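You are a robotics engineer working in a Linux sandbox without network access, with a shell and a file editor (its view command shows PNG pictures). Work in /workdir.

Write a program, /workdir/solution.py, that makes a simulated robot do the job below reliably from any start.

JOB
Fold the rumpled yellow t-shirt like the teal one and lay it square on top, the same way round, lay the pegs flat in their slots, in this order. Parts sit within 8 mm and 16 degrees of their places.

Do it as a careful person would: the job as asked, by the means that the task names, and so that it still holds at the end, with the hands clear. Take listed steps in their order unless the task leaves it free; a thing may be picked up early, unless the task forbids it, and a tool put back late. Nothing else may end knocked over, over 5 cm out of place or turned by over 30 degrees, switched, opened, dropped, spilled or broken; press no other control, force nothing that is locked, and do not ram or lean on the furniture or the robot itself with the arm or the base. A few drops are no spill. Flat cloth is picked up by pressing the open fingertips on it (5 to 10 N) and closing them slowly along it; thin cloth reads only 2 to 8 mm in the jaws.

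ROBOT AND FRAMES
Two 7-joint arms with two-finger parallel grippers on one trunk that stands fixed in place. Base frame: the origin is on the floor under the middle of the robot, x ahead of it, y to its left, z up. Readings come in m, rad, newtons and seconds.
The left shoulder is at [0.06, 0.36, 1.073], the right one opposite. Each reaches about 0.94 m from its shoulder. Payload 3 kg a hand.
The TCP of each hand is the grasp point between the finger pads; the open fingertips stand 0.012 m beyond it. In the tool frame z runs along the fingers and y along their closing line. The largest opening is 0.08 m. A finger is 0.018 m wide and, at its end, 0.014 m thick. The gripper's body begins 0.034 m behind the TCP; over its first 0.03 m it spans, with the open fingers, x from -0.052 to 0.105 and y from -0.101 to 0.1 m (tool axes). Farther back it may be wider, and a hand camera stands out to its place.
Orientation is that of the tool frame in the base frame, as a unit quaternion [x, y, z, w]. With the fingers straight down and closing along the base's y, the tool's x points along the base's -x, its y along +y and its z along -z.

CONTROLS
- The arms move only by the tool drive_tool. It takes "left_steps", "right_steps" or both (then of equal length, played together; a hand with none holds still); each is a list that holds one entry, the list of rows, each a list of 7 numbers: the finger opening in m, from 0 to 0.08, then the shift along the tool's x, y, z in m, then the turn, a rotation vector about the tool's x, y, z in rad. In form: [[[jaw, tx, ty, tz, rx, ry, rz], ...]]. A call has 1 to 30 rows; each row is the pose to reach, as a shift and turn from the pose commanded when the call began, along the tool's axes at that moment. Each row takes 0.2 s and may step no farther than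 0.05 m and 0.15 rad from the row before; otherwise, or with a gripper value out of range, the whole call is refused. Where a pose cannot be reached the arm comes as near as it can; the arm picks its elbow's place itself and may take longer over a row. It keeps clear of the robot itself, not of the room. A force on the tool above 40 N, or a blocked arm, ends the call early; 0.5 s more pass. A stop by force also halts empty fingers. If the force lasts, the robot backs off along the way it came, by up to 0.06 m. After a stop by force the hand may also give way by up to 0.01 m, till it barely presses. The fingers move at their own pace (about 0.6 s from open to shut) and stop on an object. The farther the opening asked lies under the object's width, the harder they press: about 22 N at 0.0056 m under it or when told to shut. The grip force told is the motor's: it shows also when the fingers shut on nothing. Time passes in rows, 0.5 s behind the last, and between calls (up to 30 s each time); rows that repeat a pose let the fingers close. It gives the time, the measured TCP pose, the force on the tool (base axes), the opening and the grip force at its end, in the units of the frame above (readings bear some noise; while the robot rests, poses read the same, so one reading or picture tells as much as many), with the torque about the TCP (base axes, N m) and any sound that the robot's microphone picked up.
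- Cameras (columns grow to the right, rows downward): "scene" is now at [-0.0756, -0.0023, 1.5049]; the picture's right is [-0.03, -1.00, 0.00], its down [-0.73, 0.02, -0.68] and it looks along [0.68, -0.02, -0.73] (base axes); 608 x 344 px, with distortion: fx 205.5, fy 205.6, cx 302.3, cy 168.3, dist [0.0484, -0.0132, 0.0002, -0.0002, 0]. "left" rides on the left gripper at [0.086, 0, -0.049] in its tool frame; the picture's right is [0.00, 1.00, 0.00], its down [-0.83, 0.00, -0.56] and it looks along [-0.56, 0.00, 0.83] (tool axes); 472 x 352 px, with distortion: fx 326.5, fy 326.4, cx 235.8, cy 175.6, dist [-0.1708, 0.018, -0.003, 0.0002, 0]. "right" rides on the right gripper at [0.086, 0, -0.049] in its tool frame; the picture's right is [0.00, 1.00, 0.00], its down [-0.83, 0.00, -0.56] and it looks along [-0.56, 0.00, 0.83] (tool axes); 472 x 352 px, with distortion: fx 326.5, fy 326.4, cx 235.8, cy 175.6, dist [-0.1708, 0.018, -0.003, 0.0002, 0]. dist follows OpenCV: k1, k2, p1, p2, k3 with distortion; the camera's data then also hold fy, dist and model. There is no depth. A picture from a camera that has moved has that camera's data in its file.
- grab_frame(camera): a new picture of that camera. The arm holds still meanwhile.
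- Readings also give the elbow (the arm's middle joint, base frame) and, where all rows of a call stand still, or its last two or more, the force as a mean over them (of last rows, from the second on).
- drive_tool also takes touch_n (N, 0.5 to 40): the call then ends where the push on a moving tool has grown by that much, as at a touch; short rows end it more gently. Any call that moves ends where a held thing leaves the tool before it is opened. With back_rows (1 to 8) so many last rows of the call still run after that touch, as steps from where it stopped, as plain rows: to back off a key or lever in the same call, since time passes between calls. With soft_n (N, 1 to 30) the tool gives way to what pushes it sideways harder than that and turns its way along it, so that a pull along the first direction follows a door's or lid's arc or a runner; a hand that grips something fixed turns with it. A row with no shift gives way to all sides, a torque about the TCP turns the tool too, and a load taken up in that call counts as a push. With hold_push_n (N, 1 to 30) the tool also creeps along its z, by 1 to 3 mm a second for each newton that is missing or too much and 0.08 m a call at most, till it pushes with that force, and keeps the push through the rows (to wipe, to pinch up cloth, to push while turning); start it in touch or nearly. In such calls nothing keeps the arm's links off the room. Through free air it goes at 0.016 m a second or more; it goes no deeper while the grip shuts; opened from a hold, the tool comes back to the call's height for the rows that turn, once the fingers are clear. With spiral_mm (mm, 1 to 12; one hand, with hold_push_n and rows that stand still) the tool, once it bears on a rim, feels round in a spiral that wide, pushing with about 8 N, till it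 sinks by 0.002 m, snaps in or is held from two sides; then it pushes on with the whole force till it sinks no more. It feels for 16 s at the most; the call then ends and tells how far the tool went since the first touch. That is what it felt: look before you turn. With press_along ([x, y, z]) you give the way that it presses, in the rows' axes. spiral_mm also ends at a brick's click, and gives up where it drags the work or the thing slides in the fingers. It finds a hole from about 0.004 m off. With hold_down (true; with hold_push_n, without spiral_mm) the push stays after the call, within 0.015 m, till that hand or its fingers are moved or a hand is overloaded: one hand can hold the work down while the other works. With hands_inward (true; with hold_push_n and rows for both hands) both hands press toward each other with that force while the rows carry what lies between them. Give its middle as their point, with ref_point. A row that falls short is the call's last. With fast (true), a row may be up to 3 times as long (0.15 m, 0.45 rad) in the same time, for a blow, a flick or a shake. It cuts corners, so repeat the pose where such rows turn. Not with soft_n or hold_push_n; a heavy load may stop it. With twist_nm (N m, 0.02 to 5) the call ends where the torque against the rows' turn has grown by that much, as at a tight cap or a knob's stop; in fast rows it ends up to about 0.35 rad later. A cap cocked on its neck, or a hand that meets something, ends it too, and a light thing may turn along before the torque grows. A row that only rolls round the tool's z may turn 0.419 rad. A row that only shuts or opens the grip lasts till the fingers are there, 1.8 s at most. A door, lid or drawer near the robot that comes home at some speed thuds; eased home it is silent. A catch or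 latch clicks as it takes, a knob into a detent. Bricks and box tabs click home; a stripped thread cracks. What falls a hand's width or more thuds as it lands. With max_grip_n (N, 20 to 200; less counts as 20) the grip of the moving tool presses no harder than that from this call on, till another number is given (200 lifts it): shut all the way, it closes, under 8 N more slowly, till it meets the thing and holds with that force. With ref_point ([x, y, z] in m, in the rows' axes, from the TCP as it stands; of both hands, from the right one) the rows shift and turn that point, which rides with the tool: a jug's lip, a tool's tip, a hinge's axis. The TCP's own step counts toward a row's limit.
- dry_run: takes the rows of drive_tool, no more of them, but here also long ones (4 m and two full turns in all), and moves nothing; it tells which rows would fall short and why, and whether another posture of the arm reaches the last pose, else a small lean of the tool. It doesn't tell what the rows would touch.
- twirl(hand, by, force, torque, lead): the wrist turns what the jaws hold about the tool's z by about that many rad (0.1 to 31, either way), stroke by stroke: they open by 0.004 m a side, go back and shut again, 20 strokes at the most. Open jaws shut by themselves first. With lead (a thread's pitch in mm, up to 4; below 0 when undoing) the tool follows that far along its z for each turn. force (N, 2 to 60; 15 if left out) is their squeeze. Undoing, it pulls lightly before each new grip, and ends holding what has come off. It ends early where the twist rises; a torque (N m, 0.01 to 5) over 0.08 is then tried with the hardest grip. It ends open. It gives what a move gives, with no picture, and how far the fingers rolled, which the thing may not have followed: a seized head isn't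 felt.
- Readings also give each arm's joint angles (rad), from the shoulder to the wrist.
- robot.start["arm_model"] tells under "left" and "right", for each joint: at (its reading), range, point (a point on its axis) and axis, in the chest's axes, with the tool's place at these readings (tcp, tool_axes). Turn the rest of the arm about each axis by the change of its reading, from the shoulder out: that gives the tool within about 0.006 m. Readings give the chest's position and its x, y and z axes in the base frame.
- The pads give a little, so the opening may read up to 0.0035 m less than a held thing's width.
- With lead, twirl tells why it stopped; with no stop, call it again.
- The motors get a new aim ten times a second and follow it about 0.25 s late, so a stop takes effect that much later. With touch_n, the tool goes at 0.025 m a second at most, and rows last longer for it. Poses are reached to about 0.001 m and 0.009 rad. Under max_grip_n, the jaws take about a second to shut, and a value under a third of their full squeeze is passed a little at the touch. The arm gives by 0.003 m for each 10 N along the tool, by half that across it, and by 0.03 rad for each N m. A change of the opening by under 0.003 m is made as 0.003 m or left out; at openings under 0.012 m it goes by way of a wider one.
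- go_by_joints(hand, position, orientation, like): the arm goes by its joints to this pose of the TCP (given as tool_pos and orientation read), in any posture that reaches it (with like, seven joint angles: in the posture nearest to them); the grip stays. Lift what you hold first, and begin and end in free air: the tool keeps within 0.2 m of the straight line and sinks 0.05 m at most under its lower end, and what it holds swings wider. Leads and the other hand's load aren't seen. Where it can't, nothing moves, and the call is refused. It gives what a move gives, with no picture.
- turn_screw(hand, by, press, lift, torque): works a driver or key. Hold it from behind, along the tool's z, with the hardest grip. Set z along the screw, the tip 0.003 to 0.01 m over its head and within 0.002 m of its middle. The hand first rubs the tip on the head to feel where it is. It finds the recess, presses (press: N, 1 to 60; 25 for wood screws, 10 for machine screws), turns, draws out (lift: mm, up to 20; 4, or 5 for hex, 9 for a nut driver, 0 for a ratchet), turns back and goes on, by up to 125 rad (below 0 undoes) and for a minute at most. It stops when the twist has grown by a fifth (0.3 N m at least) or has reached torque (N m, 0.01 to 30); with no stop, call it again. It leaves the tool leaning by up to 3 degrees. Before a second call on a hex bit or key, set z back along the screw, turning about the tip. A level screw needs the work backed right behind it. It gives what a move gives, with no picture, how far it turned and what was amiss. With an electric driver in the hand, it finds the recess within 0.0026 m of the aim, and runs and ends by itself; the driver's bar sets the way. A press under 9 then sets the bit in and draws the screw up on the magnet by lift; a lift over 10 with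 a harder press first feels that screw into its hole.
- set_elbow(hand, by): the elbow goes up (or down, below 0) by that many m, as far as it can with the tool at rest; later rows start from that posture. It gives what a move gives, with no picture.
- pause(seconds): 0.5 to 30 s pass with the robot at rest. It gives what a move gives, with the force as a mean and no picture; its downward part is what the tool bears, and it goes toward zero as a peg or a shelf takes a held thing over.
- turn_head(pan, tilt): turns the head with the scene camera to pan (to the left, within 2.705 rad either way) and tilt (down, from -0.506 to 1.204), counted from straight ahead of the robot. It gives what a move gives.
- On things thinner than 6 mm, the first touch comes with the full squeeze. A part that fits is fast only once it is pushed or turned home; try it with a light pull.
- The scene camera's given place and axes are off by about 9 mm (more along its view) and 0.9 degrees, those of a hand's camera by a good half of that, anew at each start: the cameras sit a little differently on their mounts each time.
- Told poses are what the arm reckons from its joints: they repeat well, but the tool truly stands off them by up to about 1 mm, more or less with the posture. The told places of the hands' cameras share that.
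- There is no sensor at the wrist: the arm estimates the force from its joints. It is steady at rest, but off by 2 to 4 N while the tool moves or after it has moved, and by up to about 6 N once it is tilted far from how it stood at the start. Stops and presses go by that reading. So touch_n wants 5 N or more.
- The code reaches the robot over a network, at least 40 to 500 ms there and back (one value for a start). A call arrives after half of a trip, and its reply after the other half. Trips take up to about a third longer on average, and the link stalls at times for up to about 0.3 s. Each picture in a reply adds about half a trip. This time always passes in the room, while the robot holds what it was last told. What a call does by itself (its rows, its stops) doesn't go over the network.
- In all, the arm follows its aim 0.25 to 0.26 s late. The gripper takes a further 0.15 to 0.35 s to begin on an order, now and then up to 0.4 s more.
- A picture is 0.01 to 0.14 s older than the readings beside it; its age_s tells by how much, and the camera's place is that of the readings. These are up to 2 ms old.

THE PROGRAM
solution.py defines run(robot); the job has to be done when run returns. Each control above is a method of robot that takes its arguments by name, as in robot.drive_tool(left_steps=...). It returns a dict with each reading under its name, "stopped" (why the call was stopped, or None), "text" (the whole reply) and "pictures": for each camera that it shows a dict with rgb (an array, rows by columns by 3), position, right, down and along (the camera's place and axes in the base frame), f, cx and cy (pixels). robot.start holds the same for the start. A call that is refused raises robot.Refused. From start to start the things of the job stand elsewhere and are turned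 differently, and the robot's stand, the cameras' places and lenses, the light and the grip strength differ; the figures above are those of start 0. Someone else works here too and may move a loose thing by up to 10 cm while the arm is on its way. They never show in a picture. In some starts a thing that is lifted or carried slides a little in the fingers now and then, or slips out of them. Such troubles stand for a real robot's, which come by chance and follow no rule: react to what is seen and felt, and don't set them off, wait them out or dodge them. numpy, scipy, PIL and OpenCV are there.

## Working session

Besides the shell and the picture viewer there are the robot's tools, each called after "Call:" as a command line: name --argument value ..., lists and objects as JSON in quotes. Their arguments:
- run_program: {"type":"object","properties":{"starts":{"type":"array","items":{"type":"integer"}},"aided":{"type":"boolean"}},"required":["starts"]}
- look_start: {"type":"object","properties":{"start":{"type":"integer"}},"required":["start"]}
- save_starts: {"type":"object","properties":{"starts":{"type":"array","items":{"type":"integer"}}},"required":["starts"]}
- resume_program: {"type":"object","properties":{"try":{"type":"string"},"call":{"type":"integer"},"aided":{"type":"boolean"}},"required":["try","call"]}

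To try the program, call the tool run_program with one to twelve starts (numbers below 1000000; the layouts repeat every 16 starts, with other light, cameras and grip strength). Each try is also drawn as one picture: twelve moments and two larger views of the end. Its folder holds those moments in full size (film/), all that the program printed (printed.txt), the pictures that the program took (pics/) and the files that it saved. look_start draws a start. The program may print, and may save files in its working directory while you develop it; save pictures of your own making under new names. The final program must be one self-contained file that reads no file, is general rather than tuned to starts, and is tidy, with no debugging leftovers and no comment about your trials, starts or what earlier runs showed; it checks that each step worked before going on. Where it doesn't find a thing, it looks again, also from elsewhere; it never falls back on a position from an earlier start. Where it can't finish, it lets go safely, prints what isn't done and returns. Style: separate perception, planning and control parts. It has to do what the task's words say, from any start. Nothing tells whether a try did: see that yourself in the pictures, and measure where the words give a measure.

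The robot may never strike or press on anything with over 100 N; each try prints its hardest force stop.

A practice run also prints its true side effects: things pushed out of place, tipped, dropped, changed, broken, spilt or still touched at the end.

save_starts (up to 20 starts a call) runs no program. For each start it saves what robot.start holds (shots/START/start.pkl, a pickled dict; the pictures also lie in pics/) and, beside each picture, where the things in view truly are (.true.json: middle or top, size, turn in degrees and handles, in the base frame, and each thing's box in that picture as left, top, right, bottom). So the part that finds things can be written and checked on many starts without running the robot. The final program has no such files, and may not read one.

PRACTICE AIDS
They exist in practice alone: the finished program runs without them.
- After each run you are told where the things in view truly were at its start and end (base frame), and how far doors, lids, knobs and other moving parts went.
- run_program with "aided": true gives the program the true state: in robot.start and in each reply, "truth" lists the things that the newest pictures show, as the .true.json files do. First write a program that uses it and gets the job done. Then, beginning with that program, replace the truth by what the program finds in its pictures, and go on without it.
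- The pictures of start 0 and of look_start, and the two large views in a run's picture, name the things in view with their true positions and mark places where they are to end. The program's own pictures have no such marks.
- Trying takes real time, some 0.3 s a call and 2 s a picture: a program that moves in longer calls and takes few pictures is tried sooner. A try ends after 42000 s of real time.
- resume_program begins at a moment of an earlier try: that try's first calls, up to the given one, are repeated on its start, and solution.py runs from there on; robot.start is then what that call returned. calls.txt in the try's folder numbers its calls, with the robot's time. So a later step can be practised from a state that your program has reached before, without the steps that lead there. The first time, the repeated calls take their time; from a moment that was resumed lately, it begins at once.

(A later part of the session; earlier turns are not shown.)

```bash
cd /workdir && ls && cat build.sh && cat src/1_head.py
```

```text
__pycache__
base11.py
base8.py
build.sh
cam.py
colstat.py
dev.py
job.py
kin.py
lg.sh
mont.py
pics
runs
shots
show.py
solution.py
src
st.py
start0
t1.py
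tp_cal.py
tp_cal2.py
tp_common.py
tp_design.py
tp_peg.py
tp_shirt.py
tr.py
v
#!/bin/bash
cd /workdir; python3 - <<'PY'
import glob
open('job.py','w').write('\n\n'.join(open(f).read() for f in sorted(glob.glob('src/*.py'))))
PY
"""Fold the yellow t-shirt onto the teal one, then lay the pegs in their slots.

The shirt is spread by its sleeves, folded in half, taken up along the line of
one side fold and laid on the pile so that both sides fold under. That needs
both hands, so the pile's board is slid within their reach and back again.

Lengths are in metres and angles in degrees, in the base frame.
"""
from collections import namedtuple

import cv2
import numpy as np
from scipy.ndimage import binary_fill_holes, map_coordinates
from scipy.optimize import least_squares
from scipy.spatial.transform import Rotation

# The robot.
HANDS = ("left", "right")
SHOULDER = {"left": np.array([0.06, 0.36, 1.073]), "right": np.array([0.06, -0.36, 1.073])}
WRIST_BACK, WRIST_ASIDE, ARM_REACH = 0.207, 0.088, 0.70
CAMERA_PLACE, CAMERA_AXIS = np.array([0.086, 0.0, -0.049]), np.array([-0.56, 0.0, 0.83])
TIP_LENGTH, FINGER_WIDTH, WIDE = 0.012, 0.018, 0.08
UP = np.array([0.0, 0.0, 1.0])

# The table, and the heights and sizes (length, width) of the things on it.
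TABLE_Z, TABLE_EDGE_X = 0.74, 0.55
CLOTH_Z, BOARD_Z, MAT_Z, HOLDER_Z, PILE_Z = 0.745, 0.746, 0.746, 0.761, 0.788
SHIRT_SIZE, COLLAR_WIDTH = (0.425, 0.32), 0.11
BOARD_SIZE = (0.28, 0.23)
HOLDER_SIZE, SLOT_SIZE = (0.094, 0.176), (0.077, 0.0235)
SLOTS, SLOT_PITCH, SLOT_DEPTH = 5, 0.034, 0.007
PEG_LENGTH, PEG_HEIGHT = 0.074, 0.016


class Trouble(Exception):
    """A step did not work."""


def unit(angle):
    return np.array([np.cos(np.radians(angle)), np.sin(np.radians(angle))])


def heading(vector):
    return np.degrees(np.arctan2(vector[1], vector[0]))


def wrap(angle, period=360):
    return (angle + period / 2) % period - period / 2


def distance(a, b):
    return np.linalg.norm(np.asarray(a) - b, axis=-1)


class Spot(namedtuple("Spot", "xy yaw")):
    """A place on the table with a direction ahead."""

    def axes(self):
        return np.array([unit(self.yaw), unit(self.yaw + 90)])

    def at(self, ahead, left=0.0):
        return self.xy + np.array([ahead, left]) @ self.axes()

    def local(self, xy):
        return (xy - self.xy) @ self.axes().T
```

```bash
cd /workdir && cat src/2_perception.py
```

```text
# ---------------------------------------------------------------- perception

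class View:
    """A picture with its camera; mount corrects the camera's told place and axes."""

    def __init__(self, picture, mount=np.zeros(6)):
        axes = Rotation.from_matrix([picture[k] for k in ("right", "down", "along")]).as_matrix()
        self.rgb = picture["rgb"]
        self.place = np.array(picture["position"]) + mount[:3] @ axes
        self.axes = Rotation.from_rotvec(mount[3:]).as_matrix() @ axes
        self.lens = np.array([[picture["f"], 0, picture["cx"]],
                              [0, picture.get("fy", picture["f"]), picture["cy"]], [0, 0, 1.0]])
        self.dist = np.array(picture.get("dist", np.zeros(5)), float)

    def pixels(self, xy, z):
        """Where points show in the picture; far outside of it for those out of view."""
        seen = (np.insert(xy, 2, z, axis=-1) - self.place) @ self.axes.T
        x, y = np.moveaxis(seen[..., :2] / np.maximum(seen[..., 2:], 1e-3), -1, 0)
        k1, k2, p1, p2, k3 = self.dist
        r2 = x * x + y * y
        gain = 1 + r2 * (k1 + r2 * (k2 + r2 * k3))
        bent = np.stack([x * gain + 2 * p1 * x * y + p2 * (r2 + 2 * x * x),
                         y * gain + 2 * p2 * x * y + p1 * (r2 + 2 * y * y)], -1)
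        return np.where(r2[..., None] < 1.6, bent * self.lens.diagonal()[:2] + self.lens[:2, 2], -99)

    def points(self, pixels, z):
        """Where the rays through these pixels come down to the height z."""
        flat = cv2.undistortPoints(np.reshape(pixels, (-1, 1, 2)), self.lens, self.dist)[:, 0]
        rays = np.insert(flat, 2, 1, axis=1) @ self.axes
        return self.place[:2] + rays[:, :2] * (z - self.place[2]) / rays[:, 2:]


class Chart:
    """A view redrawn to scale on the level plane at height z; rows run along x."""

    def __init__(self, view, z, middle, radius, grain=0.001):
        self.grain, self.corner = grain, np.asarray(middle, float) - radius
        steps = np.arange(int(2 * radius / grain)) * grain
        self.xy = self.corner + np.stack(np.meshgrid(steps, steps, indexing="ij"), -1)
        pixels = view.pixels(self.xy, z).astype(np.float32)
        self.seen = np.all((pixels > 1) & (pixels < np.array(view.rgb.shape[1::-1]) - 2), -1)
        self.rgb = cv2.remap(view.rgb.astype(np.float32), pixels, None, cv2.INTER_LINEAR)
        red, green, blue = cv2.split(np.log(cv2.GaussianBlur(self.rgb, (0, 0), 1.0) + 6))
        self.redness, self.yellowness, self.green, self.blue = red - green, green - blue, green, blue

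    def yellow(self):
        tinted = (self.yellowness > 0.33) & (self.redness > -0.03)
        return self.seen & tinted & (self.yellowness - self.redness > 0.24)

    def red(self):
        return self.seen & (self.redness > 0.55) & (self.redness - self.yellowness > 0.4)

    def teal(self, limit):
        return self.seen & (self.redness < limit)

    def sample(self, layer, xy):
        cells = np.moveaxis((xy - self.corner) / self.grain, -1, 0)
        return map_coordinates(layer.astype(np.float32), cells, order=1)

    def disc(self, size):
        return cv2.getStructuringElement(cv2.MORPH_ELLIPSE, (int(size / self.grain) | 1,) * 2)

    def blobs(self, mask, least_area, thinnest):
        """The patches of a mask with their holes filled, the largest first."""
        mask = cv2.morphologyEx(binary_fill_holes(mask).astype(np.uint8), cv2.MORPH_OPEN,
                                self.disc(thinnest))
        _, labels, stats, _ = cv2.connectedComponentsWithStats(mask)
        areas = stats[1:, cv2.CC_STAT_AREA] * self.grain ** 2
        return [labels == k + 1 for k in np.argsort(-areas) if areas[k] >= least_area]

    def outline(self, blob):
        rings, _ = cv2.findContours(blob.astype(np.uint8), cv2.RETR_EXTERNAL, cv2.CHAIN_APPROX_NONE)
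        return self.corner + max(rings, key=len)[:, 0, ::-1] * self.grain

    def tips(self, blob, radius, most):
        """The outline's corners, with the direction into the blob at each.

        At a corner the blob fills no more than the share most of a disc.
        """
        disc = self.disc(2 * radius).astype(np.float32)
        line = self.outline(blob)
        filled = self.sample(cv2.filter2D(blob.astype(np.float32), -1, disc / disc.sum()), line)
        cells, tips = self.xy[blob], []
        for k in np.argsort(filled)[:np.sum(filled < most)]:
            around = line[k] + radius * np.array([unit(a) for a in range(0, 360, 45)])
            in_view = self.sample(self.seen, around).min() > 0.5
            if in_view and all(distance(line[k], tip.xy) > 1.5 * radius for tip in tips):
                inside = cells[distance(cells, line[k]) < 1.5 * radius].mean(0)
                tips.append(Spot(line[k], heading(inside - line[k])))
        return tips


def box_around(points, near_yaw=0.0):
    """The spot and size of the smallest rectangle round the points, turned nearest to near_yaw."""
    middle, _, turn = cv2.minAreaRect(points.astype(np.float32))
    spot = Spot(np.array(middle, float), near_yaw + wrap(turn - near_yaw, 90))
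    return spot, np.ptp(spot.local(points), axis=0)


def rim(size, left=0.0):
    """Points along a rectangle's sides and the outward direction at each."""
    points, normals = [], []
    for normal in np.array([[1, 0], [-1, 0], [0, 1], [0, -1]]):
        along = np.abs(normal[::-1])
        half = along @ size / 2 - 0.002
        for t in np.linspace(-half, half, int(half / 0.001)):
            points.append(normal * np.array(size) / 2 + t * along + [0, left])
            normals.append(normal)
    return np.array(points), np.array(normals, float)


def fit_edges(chart, layer, usable, points, normals, guess, reach, contrast):
    """Shift and turn a model's edges to where the layer falls off along their normals.

    Returns the spot and the share of the usable edges that show there.
    """
    usable, layer = usable.astype(np.float32), layer.astype(np.float32)
    lever = np.abs(points).max()

    def shown(spot, across):
        ends = [spot.xy + (points + side * across * normals) @ spot.axes() for side in (-1, 1)]
        weight = chart.sample(usable, ends[0]) * chart.sample(usable, ends[1])
        fall = chart.sample(layer, ends[0]) - chart.sample(layer, ends[1])
        return weight @ np.tanh(np.maximum(fall, 0) / contrast) / max(weight.sum(), len(points) / 8)

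    best, step = guess, reach / 3
    while step > chart.grain / 8:
        moves = np.arange(-3, 4) * step if best is guess else np.arange(-1, 2) * step
        spots = [Spot(best.xy + [dx, dy], best.yaw + np.degrees(turn / lever))
                 for dx in moves for dy in moves for turn in moves]
        best = max(spots, key=lambda spot: shown(spot, max(step, 1.5 * chart.grain)))
        step *= 0.7
    return best, shown(best, 2 * chart.grain)


def match_cork(charts, reach):
    """For each chart after the first: patches of cork in the first, and their places in it."""
    first, size, margin = charts[0], 10, int(reach / charts[0].grain)
    greys = [chart.rgb.mean(2) for chart in charts]
    greys = [grey - cv2.GaussianBlur(grey, (0, 0), 5) for grey in greys]
    grainy = cv2.blur(np.abs(greys[0]), (7, 7))
    cork = first.seen & (grainy > 0.4 * np.percentile(grainy[first.seen], 95))
    cork &= cv2.dilate((first.red() | first.teal(-0.05)).astype(np.uint8), first.disc(0.004)) == 0
    cells = range(size + margin, len(cork) - size - margin, 12)
    spots = [(i, j) for i in cells for j in cells
             if cork[i - size:i + size + 1, j - size:j + size + 1].mean() > 0.9]
    matches = []
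    for grey in greys[1:]:
        pairs = []
        for i, j in spots:
            patch, area = (image[i - r:i + r + 1, j - r:j + r + 1]
                           for image, r in ((greys[0], size), (grey, size + margin)))
            score = cv2.matchTemplate(area, patch, cv2.TM_CCOEFF_NORMED)
            a, b = np.unravel_index(score.argmax(), score.shape)
            if score[a, b] > 0.7 and 0 < min(a, b) and max(a, b) < 2 * margin:
                peak = [k + (s[2] - s[0]) / (4 * s[1] - 2 * s[0] - 2 * s[2] + 1e-9)
                        for k, s in ((a, score[a - 1:a + 2, b]), (b, score[a, b - 1:b + 2]))]
                pairs.append([first.xy[i, j], first.xy[i, j] + (np.array(peak) - margin) * first.grain])
        matches.append(np.reshape(pairs, (-1, 2, 2)))
    return matches


def find_mount(pictures, mat_xy):
    """The correction of a hand camera that makes its pictures of the cork mat agree, or None.

    Each picture also gets a small correction of its own, for the error of the arm.
    """
    spread = np.repeat([[0.003, 0.0055]] + [[0.0004, 0.0006]] * len(pictures), 3, axis=1)

    def corrected(values):
        mount, *own = values.reshape(spread.shape) * spread
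        return [View(picture, mount + extra) for picture, extra in zip(pictures, own)]

    def misfit(values):
        views = corrected(values)
        gaps = [views[0].points(a, MAT_Z) - views[k].points(b, MAT_Z) for k, a, b in pairs]
        return np.r_[np.arcsinh(np.concatenate(gaps).ravel() / 0.0004), values]

    values = np.zeros(spread.size)
    for reach in (0.025, 0.004):
        told = corrected(values)
        matches = match_cork([Chart(view, MAT_Z, mat_xy, 0.21) for view in told], reach)
        pairs = [(k, told[0].pixels(m[:, 0], MAT_Z), told[k].pixels(m[:, 1], MAT_Z))
                 for k, m in enumerate(matches, 1) if len(m) >= 10]
        if len(pairs) < 2:
            return None
        values = least_squares(misfit, values, max_nfev=15).x
    return values[:6] * spread[0] if np.median(np.abs(misfit(values))) < 1 else None


def yellow_blob(view, z=CLOTH_Z, middle=(0.76, -0.05), radius=0.38):
    """The chart of a view and the shirt in it, or None for the shirt."""
    chart = Chart(view, z, middle, radius)
    closed = cv2.morphologyEx(chart.yellow().astype(np.uint8), cv2.MORPH_CLOSE, chart.disc(0.003))
    blobs = chart.blobs(closed, 0.0005, 0.003)
    return chart, blobs[0] if blobs else None


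def find_sleeves(view):
    """The corners of cloth that stick out farthest to the left and to the right."""
    chart, blob = yellow_blob(view)
    tips = [] if blob is None else sorted(chart.tips(blob, 0.015, 0.41), key=lambda tip: tip.xy[1])
    if len(tips) < 2 or distance(tips[0].xy, tips[-1].xy) < 0.17:
        return None
    return {"left": tips[-1], "right": tips[0]}


def corner_is_there(view, tip):
    """Whether a close view still shows this corner of cloth."""
    chart, blob = yellow_blob(view, middle=tip.xy, radius=0.06)
    return blob is not None and any(distance(other.xy, tip.xy) < 0.016
                                    for other in chart.tips(blob, 0.012, 0.42))


def straight_edge(line, across, span):
    """The outline's outermost edge in the direction across, within span along it.

    Returns a spot on it that faces outwards, and how far the edge strays from straight.
    """
    frame = Spot(np.zeros(2), across)
    out, along = frame.local(line).T
    marks = [t for t in np.arange(*sorted(span), 0.005) if np.any(np.abs(along - t) < 0.003)]
    if len(marks) < 8:
        return frame, np.inf
    edge = np.array([out[np.abs(along - t) < 0.003].max() for t in marks])
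    slope, offset = np.polyfit(marks, edge, 1)
    stray = np.percentile(np.abs(edge - np.polyval([slope, offset], marks)), 90)
    middle = np.mean(span)
    return Spot(frame.at(offset + slope * middle, middle), across - np.degrees(np.arctan(slope))), stray


def print_middle(chart, blob):
    """The middle of the blue part of the print on the shirt's front, or None."""
    hull = cv2.convexHull(cv2.findNonZero(blob.astype(np.uint8)))
    within = cv2.fillConvexPoly(np.zeros(blob.shape, np.uint8), hull, 1) > 0
    blue = chart.blobs(within & (chart.yellowness < -0.1), 0.0004, 0.005)
    return chart.xy[blue[0]].mean(0) if blue else None


def find_hem(view):
    """The middle of the hem, facing the collar, if the shirt lies open and face up."""
    chart, blob = yellow_blob(view)
    if blob is None or print_middle(chart, blob) is None:
        return None
    line = chart.outline(blob)
    near = line[:, 0].min()
    sides = [straight_edge(line, 90, (-near - 0.04, -near - 0.18)),
             straight_edge(line, -90, (near + 0.04, near + 0.18))]
    (left, _), (right, _) = sides
    hem, stray = straight_edge(line, 180, (-left.xy[1] + 0.03, -right.xy[1] - 0.03))
    width = distance(left.xy, right.xy)
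    square = all(abs(wrap(side.yaw - hem.yaw + 90, 180)) < 8 and off < 0.008 for side, off in sides)
    if not square or stray > 0.008 or abs(width - SHIRT_SIZE[1]) > 0.025:
        return None
    hem = Spot(hem.xy, wrap(hem.yaw + 180))
    return Spot(hem.at(0, hem.local((left.xy + right.xy) / 2)[1]), hem.yaw)


HalfFold = namedtuple("HalfFold", "edge length")


def find_half_fold(view):
    """The shirt folded in half with its collar to the right, or None.

    edge is the point of the fold in line with the neck, facing the collar, and
    length runs from there to the collar's points.
    """
    chart, blob = yellow_blob(view)
    front = None if blob is None else print_middle(chart, blob)
    if front is None:
        return None
    fold, stray = straight_edge(chart.outline(blob), 90, (-front[0] - 0.11, -front[0] + 0.09))
    fold = Spot(fold.xy, fold.yaw - 180)
    tips = np.reshape([fold.local(tip.xy) for tip in chart.tips(blob, 0.012, 0.42)], (-1, 2))
    middle = fold.local(front)[1]
    collar = [min(tips, key=lambda tip: distance(tip, [0.225, middle + side * COLLAR_WIDTH / 2]),
                  default=np.zeros(2)) for side in (-1, 1)]
    length, neck = np.mean(collar, axis=0)
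    if stray > 0.008 or abs(distance(*collar) - COLLAR_WIDTH) > 0.035 or not 0.2 < length < 0.255:
        return None
    return HalfFold(Spot(fold.at(0, (neck + middle) / 2), fold.yaw), length)


def find_board(view, guess):
    """The board under the pile, whichever shirt lies on top; guess is a spot near it."""
    chart = Chart(view, BOARD_Z, guess.xy, 0.33, 0.0015)
    cloth = chart.teal(-0.25) | chart.yellow()
    guesses = [guess]
    for blob in chart.blobs(cloth, 0.02, 0.01):
        top, _ = box_around(chart.xy[blob])
        lift = (PILE_Z - BOARD_Z) / (view.place[2] - BOARD_Z)
        guesses.append(Spot(top.xy + (view.place[:2] - top.xy) * lift, top.yaw))
    covered = cv2.dilate((cloth | chart.red()).astype(np.uint8), chart.disc(0.003)) > 0
    fits = [fit_edges(chart, chart.blue, chart.seen & ~covered, *rim(BOARD_SIZE), spot, 0.024, 0.15)
            for spot in guesses]
    board, shown = max(fits, key=lambda fit: fit[1])
    return board if shown > 0.6 else None


Garment = namedtuple("Garment", "spot size outline")


def folded_shirt(line):
    """A folded shirt from its outline; it faces the end that the neck is cut out of."""
    box, size = box_around(line)
    if size[0] < size[1]:
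        box = Spot(box.xy, box.yaw + 90)
    along = box.xy @ unit(box.yaw)
    left, _ = straight_edge(line, box.yaw + 90, (-along - 0.07, -along + 0.07))
    right, _ = straight_edge(line, box.yaw - 90, (along - 0.07, along + 0.07))
    axis = Spot((left.xy + right.xy) / 2, (left.yaw + right.yaw) / 2)
    ahead, aside = axis.local(line).T
    neck = ahead[np.abs(aside) < 0.02]
    back_to_front = neck.size and ahead.max() - neck.max() < neck.min() - ahead.min()
    spot = Spot(axis.at((ahead.max() + ahead.min()) / 2), wrap(axis.yaw + 180 * back_to_front))
    return Garment(spot, np.array([np.ptp(ahead), distance(left.xy, right.xy)]), line)


def find_teal(view, middle):
    chart = Chart(view, PILE_Z - 0.01, middle, 0.25)
    blobs = chart.blobs(chart.teal(-0.15), 0.025, 0.004)
    return folded_shirt(chart.outline(blobs[0])) if blobs else None


def find_folded_yellow(view, middle):
    """The yellow shirt on the pile, if its front shows."""
    chart, blob = yellow_blob(view, PILE_Z + 0.015, middle, 0.25)
    if blob is None or print_middle(chart, blob) is None:
        return None
    return folded_shirt(chart.outline(blob))


def find_holder(view, guess=None):
    """The peg holder, facing along its slots; guess is where it was seen last."""
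    reach = 0.003
    if guess is None:
        chart = Chart(view, HOLDER_Z, (0.78, 0.28), 0.3)
        for blob in chart.blobs(cv2.blur(chart.teal(0.0).astype(np.float32), (5, 5)) > 0.5, 0.008, 0.004):
            spot, size = box_around(chart.xy[blob])
            if size[0] > size[1]:
                spot, size = Spot(spot.xy, wrap(spot.yaw + 90, 180)), size[::-1]
            if np.abs(size - HOLDER_SIZE).max() < 0.025:
                guess, reach = spot, 0.009
    if guess is None:
        return None
    chart = Chart(view, HOLDER_Z, guess.xy, 0.11, 0.0004)
    rims = [rim(SLOT_SIZE, left) for left in slot_offsets()]
    points, normals = (np.concatenate(part) for part in zip(*rims))
    pegs = cv2.dilate(chart.red().astype(np.uint8), chart.disc(0.002)) > 0
    holder, shown = fit_edges(chart, chart.green, chart.seen & ~pegs, points, -normals,
                              guess, reach, 0.5)
    return holder if shown > 0.25 else None


def slot_offsets():
    return (np.arange(SLOTS) - (SLOTS - 1) / 2) * SLOT_PITCH


Peg = namedtuple("Peg", "spot floor")


def find_pegs(view, middle, radius):
    """The pegs that lie wholly in view, each with the height of what it lies on."""
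    chart = Chart(view, MAT_Z + PEG_HEIGHT / 2, middle, radius, max(0.0004, radius / 400))
    joined = cv2.morphologyEx(chart.red().astype(np.uint8), cv2.MORPH_CLOSE, chart.disc(0.004))
    grainy = np.abs(chart.blue - cv2.GaussianBlur(chart.blue, (0, 0), 0.003 / chart.grain))
    pegs = []
    for blob in chart.blobs(joined, 0.0005, 0.0015):
        near, far = (cv2.dilate(blob.astype(np.uint8), chart.disc(d)) > 0 for d in (0.012, 0.03))
        floor = MAT_Z if np.median(grainy[far & ~near]) > 0.025 else TABLE_Z
        axis = np.linalg.eigh(np.cov(chart.xy[blob].T))[1][:, 1]
        frame = Spot(chart.xy[blob].mean(0), wrap(heading(axis), 180))
        pixels = view.pixels(chart.outline(blob), MAT_Z + PEG_HEIGHT / 2)
        foot, top = (frame.local(view.points(pixels, floor + z)) for z in (0, PEG_HEIGHT))
        low, high = np.maximum(foot.min(0), top.min(0)), np.minimum(foot.max(0), top.max(0))
        if abs(high[0] - low[0] - PEG_LENGTH) < 0.012 and high[1] - low[1] < 0.035:
            pegs.append(Peg(Spot(frame.at(*(low + high) / 2), frame.yaw), floor))
    return pegs


def find_held_peg(view, grasp, foot_z):
    """Where the middle of the peg in the jaws is, told by the end nearer to the camera."""
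    chart = Chart(view, foot_z, grasp.at(-0.03), 0.035, 0.00025)
    ahead, left = np.moveaxis(grasp.local(chart.xy), -1, 0)
    window = (np.abs(left) < 0.014) & (ahead < -0.012)
    blobs = chart.blobs(chart.red() & window, 0.00002, 0.001)
    held = sum(blob for blob in blobs if ahead[blob].max() > -0.016)
    if not np.any(held):
        return None
    end = np.percentile(ahead[held > 0], 0.5)
    sides = np.percentile(left[(held > 0) & (ahead < end + 0.004)], [1, 99])
    wide_end = np.ptp(sides) > 0.016
    return grasp.at(end + PEG_LENGTH / 2, sides.mean() * wide_end)


def spring_height(views, slot_xy):
    """The height of the bright spring of the peg in a slot, from two views; None if none shows."""
    z = HOLDER_Z - SLOT_DEPTH + PEG_HEIGHT
    dots = []
    for view in views:
        chart = Chart(view, z, slot_xy, 0.014, 0.0004)
        if chart.red().mean() < 0.1:
            return None
        white = cv2.GaussianBlur(chart.rgb.min(2), (0, 0), 0.001 / chart.grain)
        by_peg = cv2.dilate(chart.red().astype(np.uint8), chart.disc(0.006)) > 0
        peak = np.unravel_index((white * by_peg * (chart.redness > -0.03)).argmax(), white.shape)
        dot = (white > 0.75 * white[peak]) & (distance(chart.xy, chart.xy[peak]) < 0.005)
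        dots.append(chart.xy[dot].mean(0))
    slants = [(dot - view.place[:2]) / (view.place[2] - z) for dot, view in zip(dots, views)]
    apart = slants[0] - slants[1]
    return z + (dots[0] - dots[1]) @ apart / (apart @ apart)
```

```bash
cd /workdir && cat runs/018_start0/solution.py && cat dev.py
```

```text
import sys; sys.path.insert(0,'/workdir')
from dev import *
def run(robot):
    log_to_file()
    try: work(robot)
    except Exception:
        import traceback;print(traceback.format_exc())
def work(robot):
    b = Bot(robot); s=start_no()%16; print(time.strftime('%X'))
    b.move(right=([0.62,-0.45,1.08],grot(0,-15)));rep=robot.grab_frame(camera='right');bd0=thing(rep,'white');print(bd0)
    b.move(left=([0.64,-0.04,1.02],grot(-15,-10)));b.grab('left')
    RL=grot(-30,18);RR=grot(10,20)
    b.jaw={'left':.035,'right':.035}
    b.move(left=([0.70,0.0,0.92],RL),right=([0.82,-0.24,0.92],RR))
    b.grab('left');b.grab('right')
    pinch2(b,{'left':((0.762,-0.043),RL),'right':((0.875,-0.222),RR)},0.035,n=1)
    yc=-0.06
    def both(x,z,w,lean,yaw=25): return ([x,yc+w/2,z],grot(-yaw,lean)),([x,yc-w/2,z],grot(yaw,lean))
    path(b,[(([0.74,0.0,0.85],RL),([0.82,-0.24,0.85],RR)),both(0.58,1.15,0.36,15),both(0.48,1.12,0.43,10),both(0.50,0.98,0.43,10),both(0.66,0.86,0.43,10,15),both(0.87,0.80,0.42,25,5)])
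    b.grip(left=0.04,right=0.04);b.jaw['left']=0.08
    b.move(left=[([0.83,0.15,0.92],None),([0.54,-0.02,1.12],grot(0,-10))],right=[([0.83,-0.27,0.92],None),([0.60,-0.38,1.0],grot(0,0))])
    b.grab('left')
    c=np.array(b.truth['own_corners'])[:2,:2];c=c[np.argsort(-c[:,1])];print(b.truth)
    u=(c[0]-c[1])/np.linalg.norm(c[0]-c[1]);v=np.array([u[1],-u[0]]);yaw=np.degrees(np.arctan2(v[1],v[0]));mid=c.mean(0)
    def go(W,**k):
        rep=path(b,W,**k)
        if np.linalg.norm(b.pose('left')[0]-W[-1][0][0])>0.02: print('FELL SHORT')
    def pinch_pair(l,r,op,via,push=7):
        b.jaw={h:op for h in H};up=lambda p,z:(p[0]+[0,0,z],p[1]);l=fit('left',*l);r=fit('right',*r)
        b.move(left=via[0]+[up(l,0.06),up(l,0.012),up(l,0.003)],right=via[1]+[up(r,0.06),up(r,0.012),up(r,0.003)])
        b.rows({h:[(*b.pose(h),op)]+[(*b.pose(h),op*(1-k/2)) for k in range(1,3)] for h in H},hold_push_n=push)
    d=0.28;m=mid+v*0.203
    l,r=pair(m,0.755,yaw+90,d,0,0,0);pinch_pair(l,r,0.04,([],[]))
    d=0.277
    go([pair(m-v*0.02,0.90,yaw+90,d,0,0,0),pair((0.70,-0.05),1.08,90,d,0,0,0),pair((0.68,-0.05),1.08,45,d,0,10,0),pair((0.683,-0.07),1.04,0,d,-10,18,15)])
    go([pair((0.683,y),z,0,d,-10,15,ro) for y,z,ro in[(-0.075,0.96,20),(0.04,0.84,(15,25)),(0.15,0.775,(10,25))]],step=0.03)
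    b.grip(left=0.03,right=0.03)
    b.move(**{h:(b.pose(h)[0]+[0,0.015,0.08],None) for h in H})
    b.jaw={h:0.08 for h in H}
    b.move(right=[([0.50,0.0,0.88],None),([0.55,-0.2,1.0],grot(0,-15)),([0.62,-0.45,1.0],grot(-45,-8))])
    b.move(left=([0.60,0.05,1.08],grot(0,-15)))
    cam=b.grab('left');neck=np.array(b.truth['neck'][:2]);print(b.truth)
    P=ymask(cam);xs=np.arange(max(neck[0]-0.1,0.58),neck[0]+0.12,0.01);ys=[P[abs(P[:,0]-x)<0.003,1].max() for x in xs];k,y0=np.polyfit(xs,ys,1)
    a=np.degrees(np.arctan(k));u=unit(a);v=unit(a-90);ln=(neck-np.array([0,y0]))@v;print('fold',a,y0+k*neck[0],'len',ln)
    def push(bd,to,psi2,side,yo,lean):
        psi=bd['yaw']+90;c=np.array(bd['centre'][:2]);D=to-c;L=np.linalg.norm(D)
        n=unit((psi+psi2)/2+90*side);t=np.array([-n[1],n[0]]);off=-(0.115*(D@t)/(D@n)+0.0085*np.radians(psi2-psi)/L);print('off',off)
        def at(f,gap=0,z=0):
            y=psi+(psi2-psi)*f+90*side;p=c+D*f-unit(y)*(0.124+gap)+unit(y+90)*off
            return tip_pose(p,grot(y+yo*side,lean),0.7415+z)
        b.move(right=[at(0,-0.06,0.16),at(0,0.015,0.075),at(0,0.015,0.015),at(0,0.012)],hold=1)
        b.move(right=[at(f) for f in np.linspace(0,1,5)],step=0.016)
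        b.move(right=[at(1,0.015),at(1,0.03,0.15)])
    def report(rep): print([(t['name'][:10],t['centre'][:2],t.get('yaw')) for t in rep['truth'] if t['name'][:4] in('fold','whit')])
    b.move(left=([0.56,0.10,1.08],grot(0,-15)))
    push(bd0,np.array([0.705,-0.21]),5,1,-180,-8)
    b.move(right=([0.60,-0.48,1.0],grot(0,0)),left=([0.60,-0.14,1.10],grot(0,-15)))
    rep=robot.grab_frame(camera='left');report(rep);teal=thing(rep,'folded teal');bd=thing(rep,'white')
    A=neck+u*0.095-v*0.036;B=neck+u*0.095-v*(ln-0.018);d=np.linalg.norm(A-B);m=(A+B)/2
    op=[0.05,0.07][s%2]
    l,r=pair(m,0.759,a+90,d,6,0,0,True)
    b.move(left=([0.70,0.16,0.95],grot(-20,0)))
    pinch_pair(l,r,op,([([0.74,0.16,0.92],grot(-50,0))],[([0.70,-0.12,0.95],grot(45,0))]))
    psi=teal['yaw']+90;tc=np.array(teal['centre'][:2]);tc=tc+unit(psi)*(-(ln+0.012)/2+0.018+d/2)
    dh=[0,-0.012,-0.024][s//2%3];back=[-0.1325,-0.115][s//6%2];print('op',op,'dh',dh,'back',back)
    def over(t,h,ro=(-45,0),th=180): return pair(tc+unit(psi+90)*t,0.80+h,psi+th,d,12,0,ro,True)
    go([pair(m-u*0.03,0.92,a+90,d,8,0,0,True),pair((0.72,0.05),1.13,100,d,10,0,0,True),pair((0.71,-0.01),1.17,135,d,12,0,(-25,0),True),over(0.15,0.36,(-50,5),155)])
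    b.grab('scene')
    go([over(0.0875,0.275+dh,(-55,5),172),over(0.0275,0.215+dh,(-50,0)),over(back,0.165+dh),over(back+0.04,0.17+dh)],step=0.035)
    go([over(-0.0325,0.15+dh),over(0.0275,0.105+dh),over(0.062,0.055,(-40,0)),over(0.073,0.022,(-40,0))],step=0.03)
    b.grab('scene')
    b.grip(left=0.025,right=0.025)
    b.move(left=(b.pose('left')[0]-0.06*b.pose('left')[1][:,2],None),right=(b.pose('right')[0]+[0,0.01,0.06],None))
    b.jaw={h:0.08 for h in H}
    b.move(left=([0.50,0.12,1.0],grot(0,0)))
    b.move(right=[([0.70,-0.25,1.0],grot(100,0)),([0.60,-0.48,1.0],grot(45,0))])
    tc=np.array(teal['centre'][:2])
    b.move(left=([0.60,-0.16,1.10],grot(0,-15)))
    rect(b.grab('left'),z=0.80);print('teal',tc,psi,b.truth)
    b.move(left=([0.50,-0.12,0.92],grot(-15,20)));b.grab('left')
    b.move(left=([0.45,0.24,1.06],grot(0,0)))
    push(bd,np.array(bd0['centre'][:2]),bd0['yaw']+90,-1,-180,-28)
    b.move(right=([0.62,-0.45,1.08],grot(0,-15)));report(robot.grab_frame(camera='right'))
    print(time.strftime('%X'))
import os, sys, time, pickle
import numpy as np, cv2
from scipy.spatial.transform import Rotation as Rot
from kin import *
from cam import *
H=('left','right')
CAM_DIR=np.array([-0.56,0,0.83]);CAM_POS=np.array([0.086,0,-0.049])
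def look_pose(eye,target,down=(0,0,-1)):
    """tool pose whose camera is at eye, looks at target, picture's down towards `down`"""
    eye=np.array(eye,float);a=np.array(target,float)-eye;a/=np.linalg.norm(a)
    d=np.array(down,float);d-=a*(a@d);d/=np.linalg.norm(d);r=np.cross(d,a)
    C=np.array([[0,1,0],[-.829,0,-.559],[-.559,0,.829]]).T
    R=Rot.from_matrix(np.array([r,d,a]).T@C.T).as_matrix()
    return eye-R@CAM_POS,R
class Bot:
    def __init__(s, robot):
        s.r = robot; s.last = dict(robot.start); s.t0=time.time()
        if 'left_opening' not in s.last: s.upd(robot.pause(seconds=0.5))
        s.jaw = {h: (0.0 if s.last[h+'_grip_force']>5 else min(0.08,s.last[h+'_opening'])) for h in H}; s.n=0
    def upd(s, rep):
        s.last.update(rep); return rep
    def pose(s, h):
        return np.array(s.last[h+'_tool_pos']), Rot.from_quat(s.last[h+'_orientation']).as_matrix()
    def rows(s,seqs,**kw):
        """seqs: hand -> list of (p,R,jaw) absolute"""
        args={}
        for h,seq in seqs.items():
            p0,R0=s.pose(h)
            args[h+'_steps']=[[[float(j),*(R0.T@(np.array(p)-p0)),*Rot.from_matrix(R0.T@R).as_rotvec()] for p,R,j in seq]]
            s.jaw[h]=seq[-1][2]
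        t=time.time();t0=s.last.get('time_s',0)
        rep=s.upd(s.r.drive_tool(**args,**kw))
        print(f"[{rep['time_s']:.1f}] {len(seq)} rows {time.time()-t:.0f}s",rep['stopped'] or '',kw or '',*[f"| {h[0]} {np.round(s.pose(h)[0],3)} err {np.linalg.norm(s.pose(h)[0]-seqs[h][-1][0])*1000:.0f}mm {np.degrees(Rot.from_matrix(s.pose(h)[1].T@seqs[h][-1][1]).magnitude()):.0f}deg F{rep[h+'_wrist_force']} o{rep[h+'_opening']} e{rep[h+'_elbow'][1]:.2f},{rep[h+'_elbow'][2]:.2f}" for h in seqs],flush=True)
        if max(np.linalg.norm(s.pose(h)[0]-seqs[h][-1][0]) for h in seqs)>0.015: print('   SHORT',[l for l in rep['text'].split('\n') if not l.startswith(('left_','right_','time_s','chest','head'))])
        return rep
    def move(s, step=0.045, turn=0.13, hold=0, **goals):
        """goals: hand -> (p,R) or list of such"""
        kw = {k: goals.pop(k) for k in list(goals) if k not in H}
        goals={h:(g if isinstance(g,list) else [g]) for h,g in goals.items()}
        m=max(len(g) for g in goals.values())
        cur={h:s.pose(h) for h in goals};seqs={h:[] for h in goals}
        for i in range(m):
            nxt={h:g[min(i,len(g)-1)] for h,g in goals.items()}
            nxt={h:(np.array(g[0],float),cur[h][1] if g[1] is None else g[1]) for h,g in nxt.items()}
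            n=1
            for h in goals:
                n=max(n,int(np.ceil(np.linalg.norm(nxt[h][0]-cur[h][0])/step)),int(np.ceil(Rot.from_matrix(cur[h][1].T@nxt[h][1]).magnitude()/turn)))
            for h in goals:
                (p0,R0),(p,R)=cur[h],nxt[h];w=Rot.from_matrix(R0.T@R).as_rotvec()
                seqs[h]+=[(p0+(p-p0)*k/n,R0@Rot.from_rotvec(w*k/n).as_matrix(),s.jaw[h]) for k in range(1,n+1)]
            cur=nxt
        for h in goals: seqs[h]+=[seqs[h][-1]]*hold
        N=len(seqs[h]);per=int(np.ceil(N/np.ceil(N/22)))if N>30 or kw.get('split') else 30
        for i in range(0,N,per):
            rep=s.rows({h:q[i:i+per] for h,q in seqs.items()},**kw)
            if rep['stopped']:break
        return rep
    def grip(s,n=1,**jaws):
        kw = {k: jaws.pop(k) for k in list(jaws) if k not in H}
        seqs={h:[(*s.pose(h),s.jaw[h]+(j-s.jaw[h])*k/n) for k in range(1,n+1)] for h,j in jaws.items()}
        return s.rows(seqs,**kw)
    def grab(s, cam):
        rep = s.r.grab_frame(camera=cam)
        for t in rep.get('truth') or []:
            if t['name'].startswith('yellow'): s.truth=t
        return Cam(rep['pictures'][cam])
    def joints(s,h,p,R,like=None):
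        kw={} if like is None else {'like':[float(x) for x in like]}
        rep=s.upd(s.r.go_by_joints(hand=h,position=[float(x) for x in p],orientation=[float(x) for x in Rot.from_matrix(R).as_quat()],**kw))
        print(f"[{rep['time_s']:.1f}] joints",h,rep['stopped'],np.round(s.pose(h)[0],3),rep[h+'_joint angles'])
        return rep
SH={'left':np.array([0.06,0.36]),'right':np.array([0.06,-0.36])}
def start_no():
    import re
    return int(re.search(r'start(\d+)',os.getcwd()).group(1))
def grot(yaw,lean):
    """closing line level; camera side towards yaw+180; tips lean towards yaw"""
    return tool_rot(yaw,lean,yaw)
def tip_pose(xy,R,z):
    """TCP pose with the fingertips' lowest edge at height z over xy"""
    p=np.array([xy[0],xy[1],z+0.009*abs(R[2,0])])-0.012*R[:,2]
    return p,R
def pinch(b,g,opening=0.04,z=0.74,n=4,push=7,above=0.06):
    for h in g:b.jaw[h]=opening
    b.move(**{h:[(tip_pose(xy,R,z+0.006)[0]+np.array([0,0,above]),R),tip_pose(xy,R,z+0.006)] for h,(xy,R) in g.items()})
    b.rows({h:[(*b.pose(h),opening)]*4+[(*b.pose(h),opening*(1-k/n)) for k in range(1,n+1)] for h in g},hold_push_n=push)
def log_to_file():
    sys.stdout=open('log.txt','w',buffering=1)
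def pinch2(b,g,opening=0.04,z=0.74,mode='push',n=2,push=7,above=0.05,depth=0.0):
    for h in g:b.jaw[h]=opening[h] if isinstance(opening,dict) else opening
    op=dict(b.jaw)
    up=np.array([0,0,above])
    if mode=='push':
        b.move(**{h:[(tip_pose(xy,R,z)[0]+up,R),tip_pose(xy,R,z+0.012),tip_pose(xy,R,z+0.003)] for h,(xy,R) in g.items()})
        b.rows({h:[(*b.pose(h),op[h])]+[(*b.pose(h),op[h]*(1-k/n)) for k in range(1,n+1)] for h in g},hold_push_n=push)
    else:
        b.move(**{h:[(tip_pose(xy,R,z)[0]+up,R),tip_pose(xy,R,z+0.012),tip_pose(xy,R,z+0.003),tip_pose(xy,R,z-depth)] for h,(xy,R) in g.items()})
        b.grip(n,**{h:0 for h in g})
def survey(b,h='right',x=0.5,y=-0.12,z=1.2,lean=-8):
    b.move(**{h:([x,y,z],grot(0,lean))});return b.grab(h)
def stretch(h,p,R):
    z=R[:,2];d=np.array(p)-0.207*z-np.r_[SH[h],1.073];al=d@z
    return np.hypot(al,np.sqrt(max(d@d-al*al,0))-0.088)
def fit(h,p,R,lim=0.70):
    """lean the tool outwards as little as needed to reach p"""
    d=np.array(p[:2])-SH[h];ax=np.array([d[1],-d[0],0])/np.linalg.norm(d)
    for a in range(0,70,2):
        Q=Rot.from_rotvec(ax*np.radians(a)).as_matrix()@R
        if stretch(h,p,Q)<=lim:break
    else: print('UNREACHABLE',h,p)
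    return np.array(p,float),Q
def path(b,L,**kw): return b.move(left=[fit('left',*l[0]) for l in L],right=[fit('right',*l[1]) for l in L],**kw)
def thing(rep,name): return [t for t in rep['truth'] if t['name'].startswith(name)][0]
def view(target,yaw,lean,dist):
    R=grot(yaw,lean);eye=np.array(target,float)-R@CAM_DIR*dist
    return eye-R@CAM_POS,R
def things(rep,name): return [t for t in rep['truth'] if t['name'].startswith(name)]
def unit(deg): return np.array([np.cos(np.radians(deg)),np.sin(np.radians(deg))])
def pair(xy,z,th,d,leanL,leanR,roll,flip=False):
    """left hand lies in direction th from the right one; tips roll towards th-90"""
    e=np.r_[unit(th),0];QL,QR=[Rot.from_rotvec(-e*np.radians(r)).as_matrix() for r in np.broadcast_to(roll,2)];c=np.r_[xy,z]
    return (c+e*d/2,QL@tool_rot(th-180*flip,leanL,th+180)),(c-e*d/2,QR@tool_rot(th,leanR,th))
def rect(cam,z=0.748,x=(0.53,0.95),y=(-0.36,0.24),res=0.001):
    im=cam.top(z,x,y,res,False).astype(np.float32);ok=im.sum(2)>150
    q=cv2.GaussianBlur((im[...,1]-im[...,0])/(im.sum(2)+1),(0,0),1.5)
    hi=np.percentile(q[ok],95);lo=np.percentile(q[ok],20);m=((q>(hi+lo)/2)&ok).astype(np.uint8)
    m=cv2.morphologyEx(m,cv2.MORPH_OPEN,np.ones((7,7)))
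    c=max(cv2.findContours(m,cv2.RETR_EXTERNAL,cv2.CHAIN_APPROX_NONE)[0],key=cv2.contourArea)[:,0]
    P=np.c_[x[1]-c[:,1]*res,y[1]-c[:,0]*res];best=None
    for a in np.arange(-30,30,0.5):
        A=np.array([unit(a),unit(a+90)]);Q=P@A.T;l=np.percentile(Q,8,0);h=np.percentile(Q,92,0)
        e=np.minimum(np.minimum(abs(Q-l),abs(Q-h)).min(1),0.01).mean()
        if best is None or e<best[0]:best=(e,a,A,l,h,Q)
    e,a,A,l,h,Q=best
    print('rect',np.round((l+h)/2@A,3),np.round(h-l,3),a,'out',np.round(l-Q.min(0),3),np.round(Q.max(0)-h,3))
    return (l+h)/2@A,h-l,a,Q.min(0)-(l+h)/2
def ymask(cam,z=0.748,x=(0.53,0.98),y=(-0.36,0.24),res=0.001):
    im=cam.top(z,x,y,res,False).astype(np.float32);ok=im.sum(2)>150
    q=cv2.GaussianBlur((im[...,1]-im[...,0])/(im.sum(2)+1),(0,0),1.5)
    hi=np.percentile(q[ok],95);lo=np.percentile(q[ok],20);m=((q>(hi+lo)/2)&ok).astype(np.uint8)
    m=cv2.morphologyEx(m,cv2.MORPH_OPEN,np.ones((7,7)))
    c=max(cv2.findContours(m,cv2.RETR_EXTERNAL,cv2.CHAIN_APPROX_NONE)[0],key=cv2.contourArea)[:,0]
    return np.c_[x[1]-c[:,1]*res,y[1]-c[:,0]*res]
```

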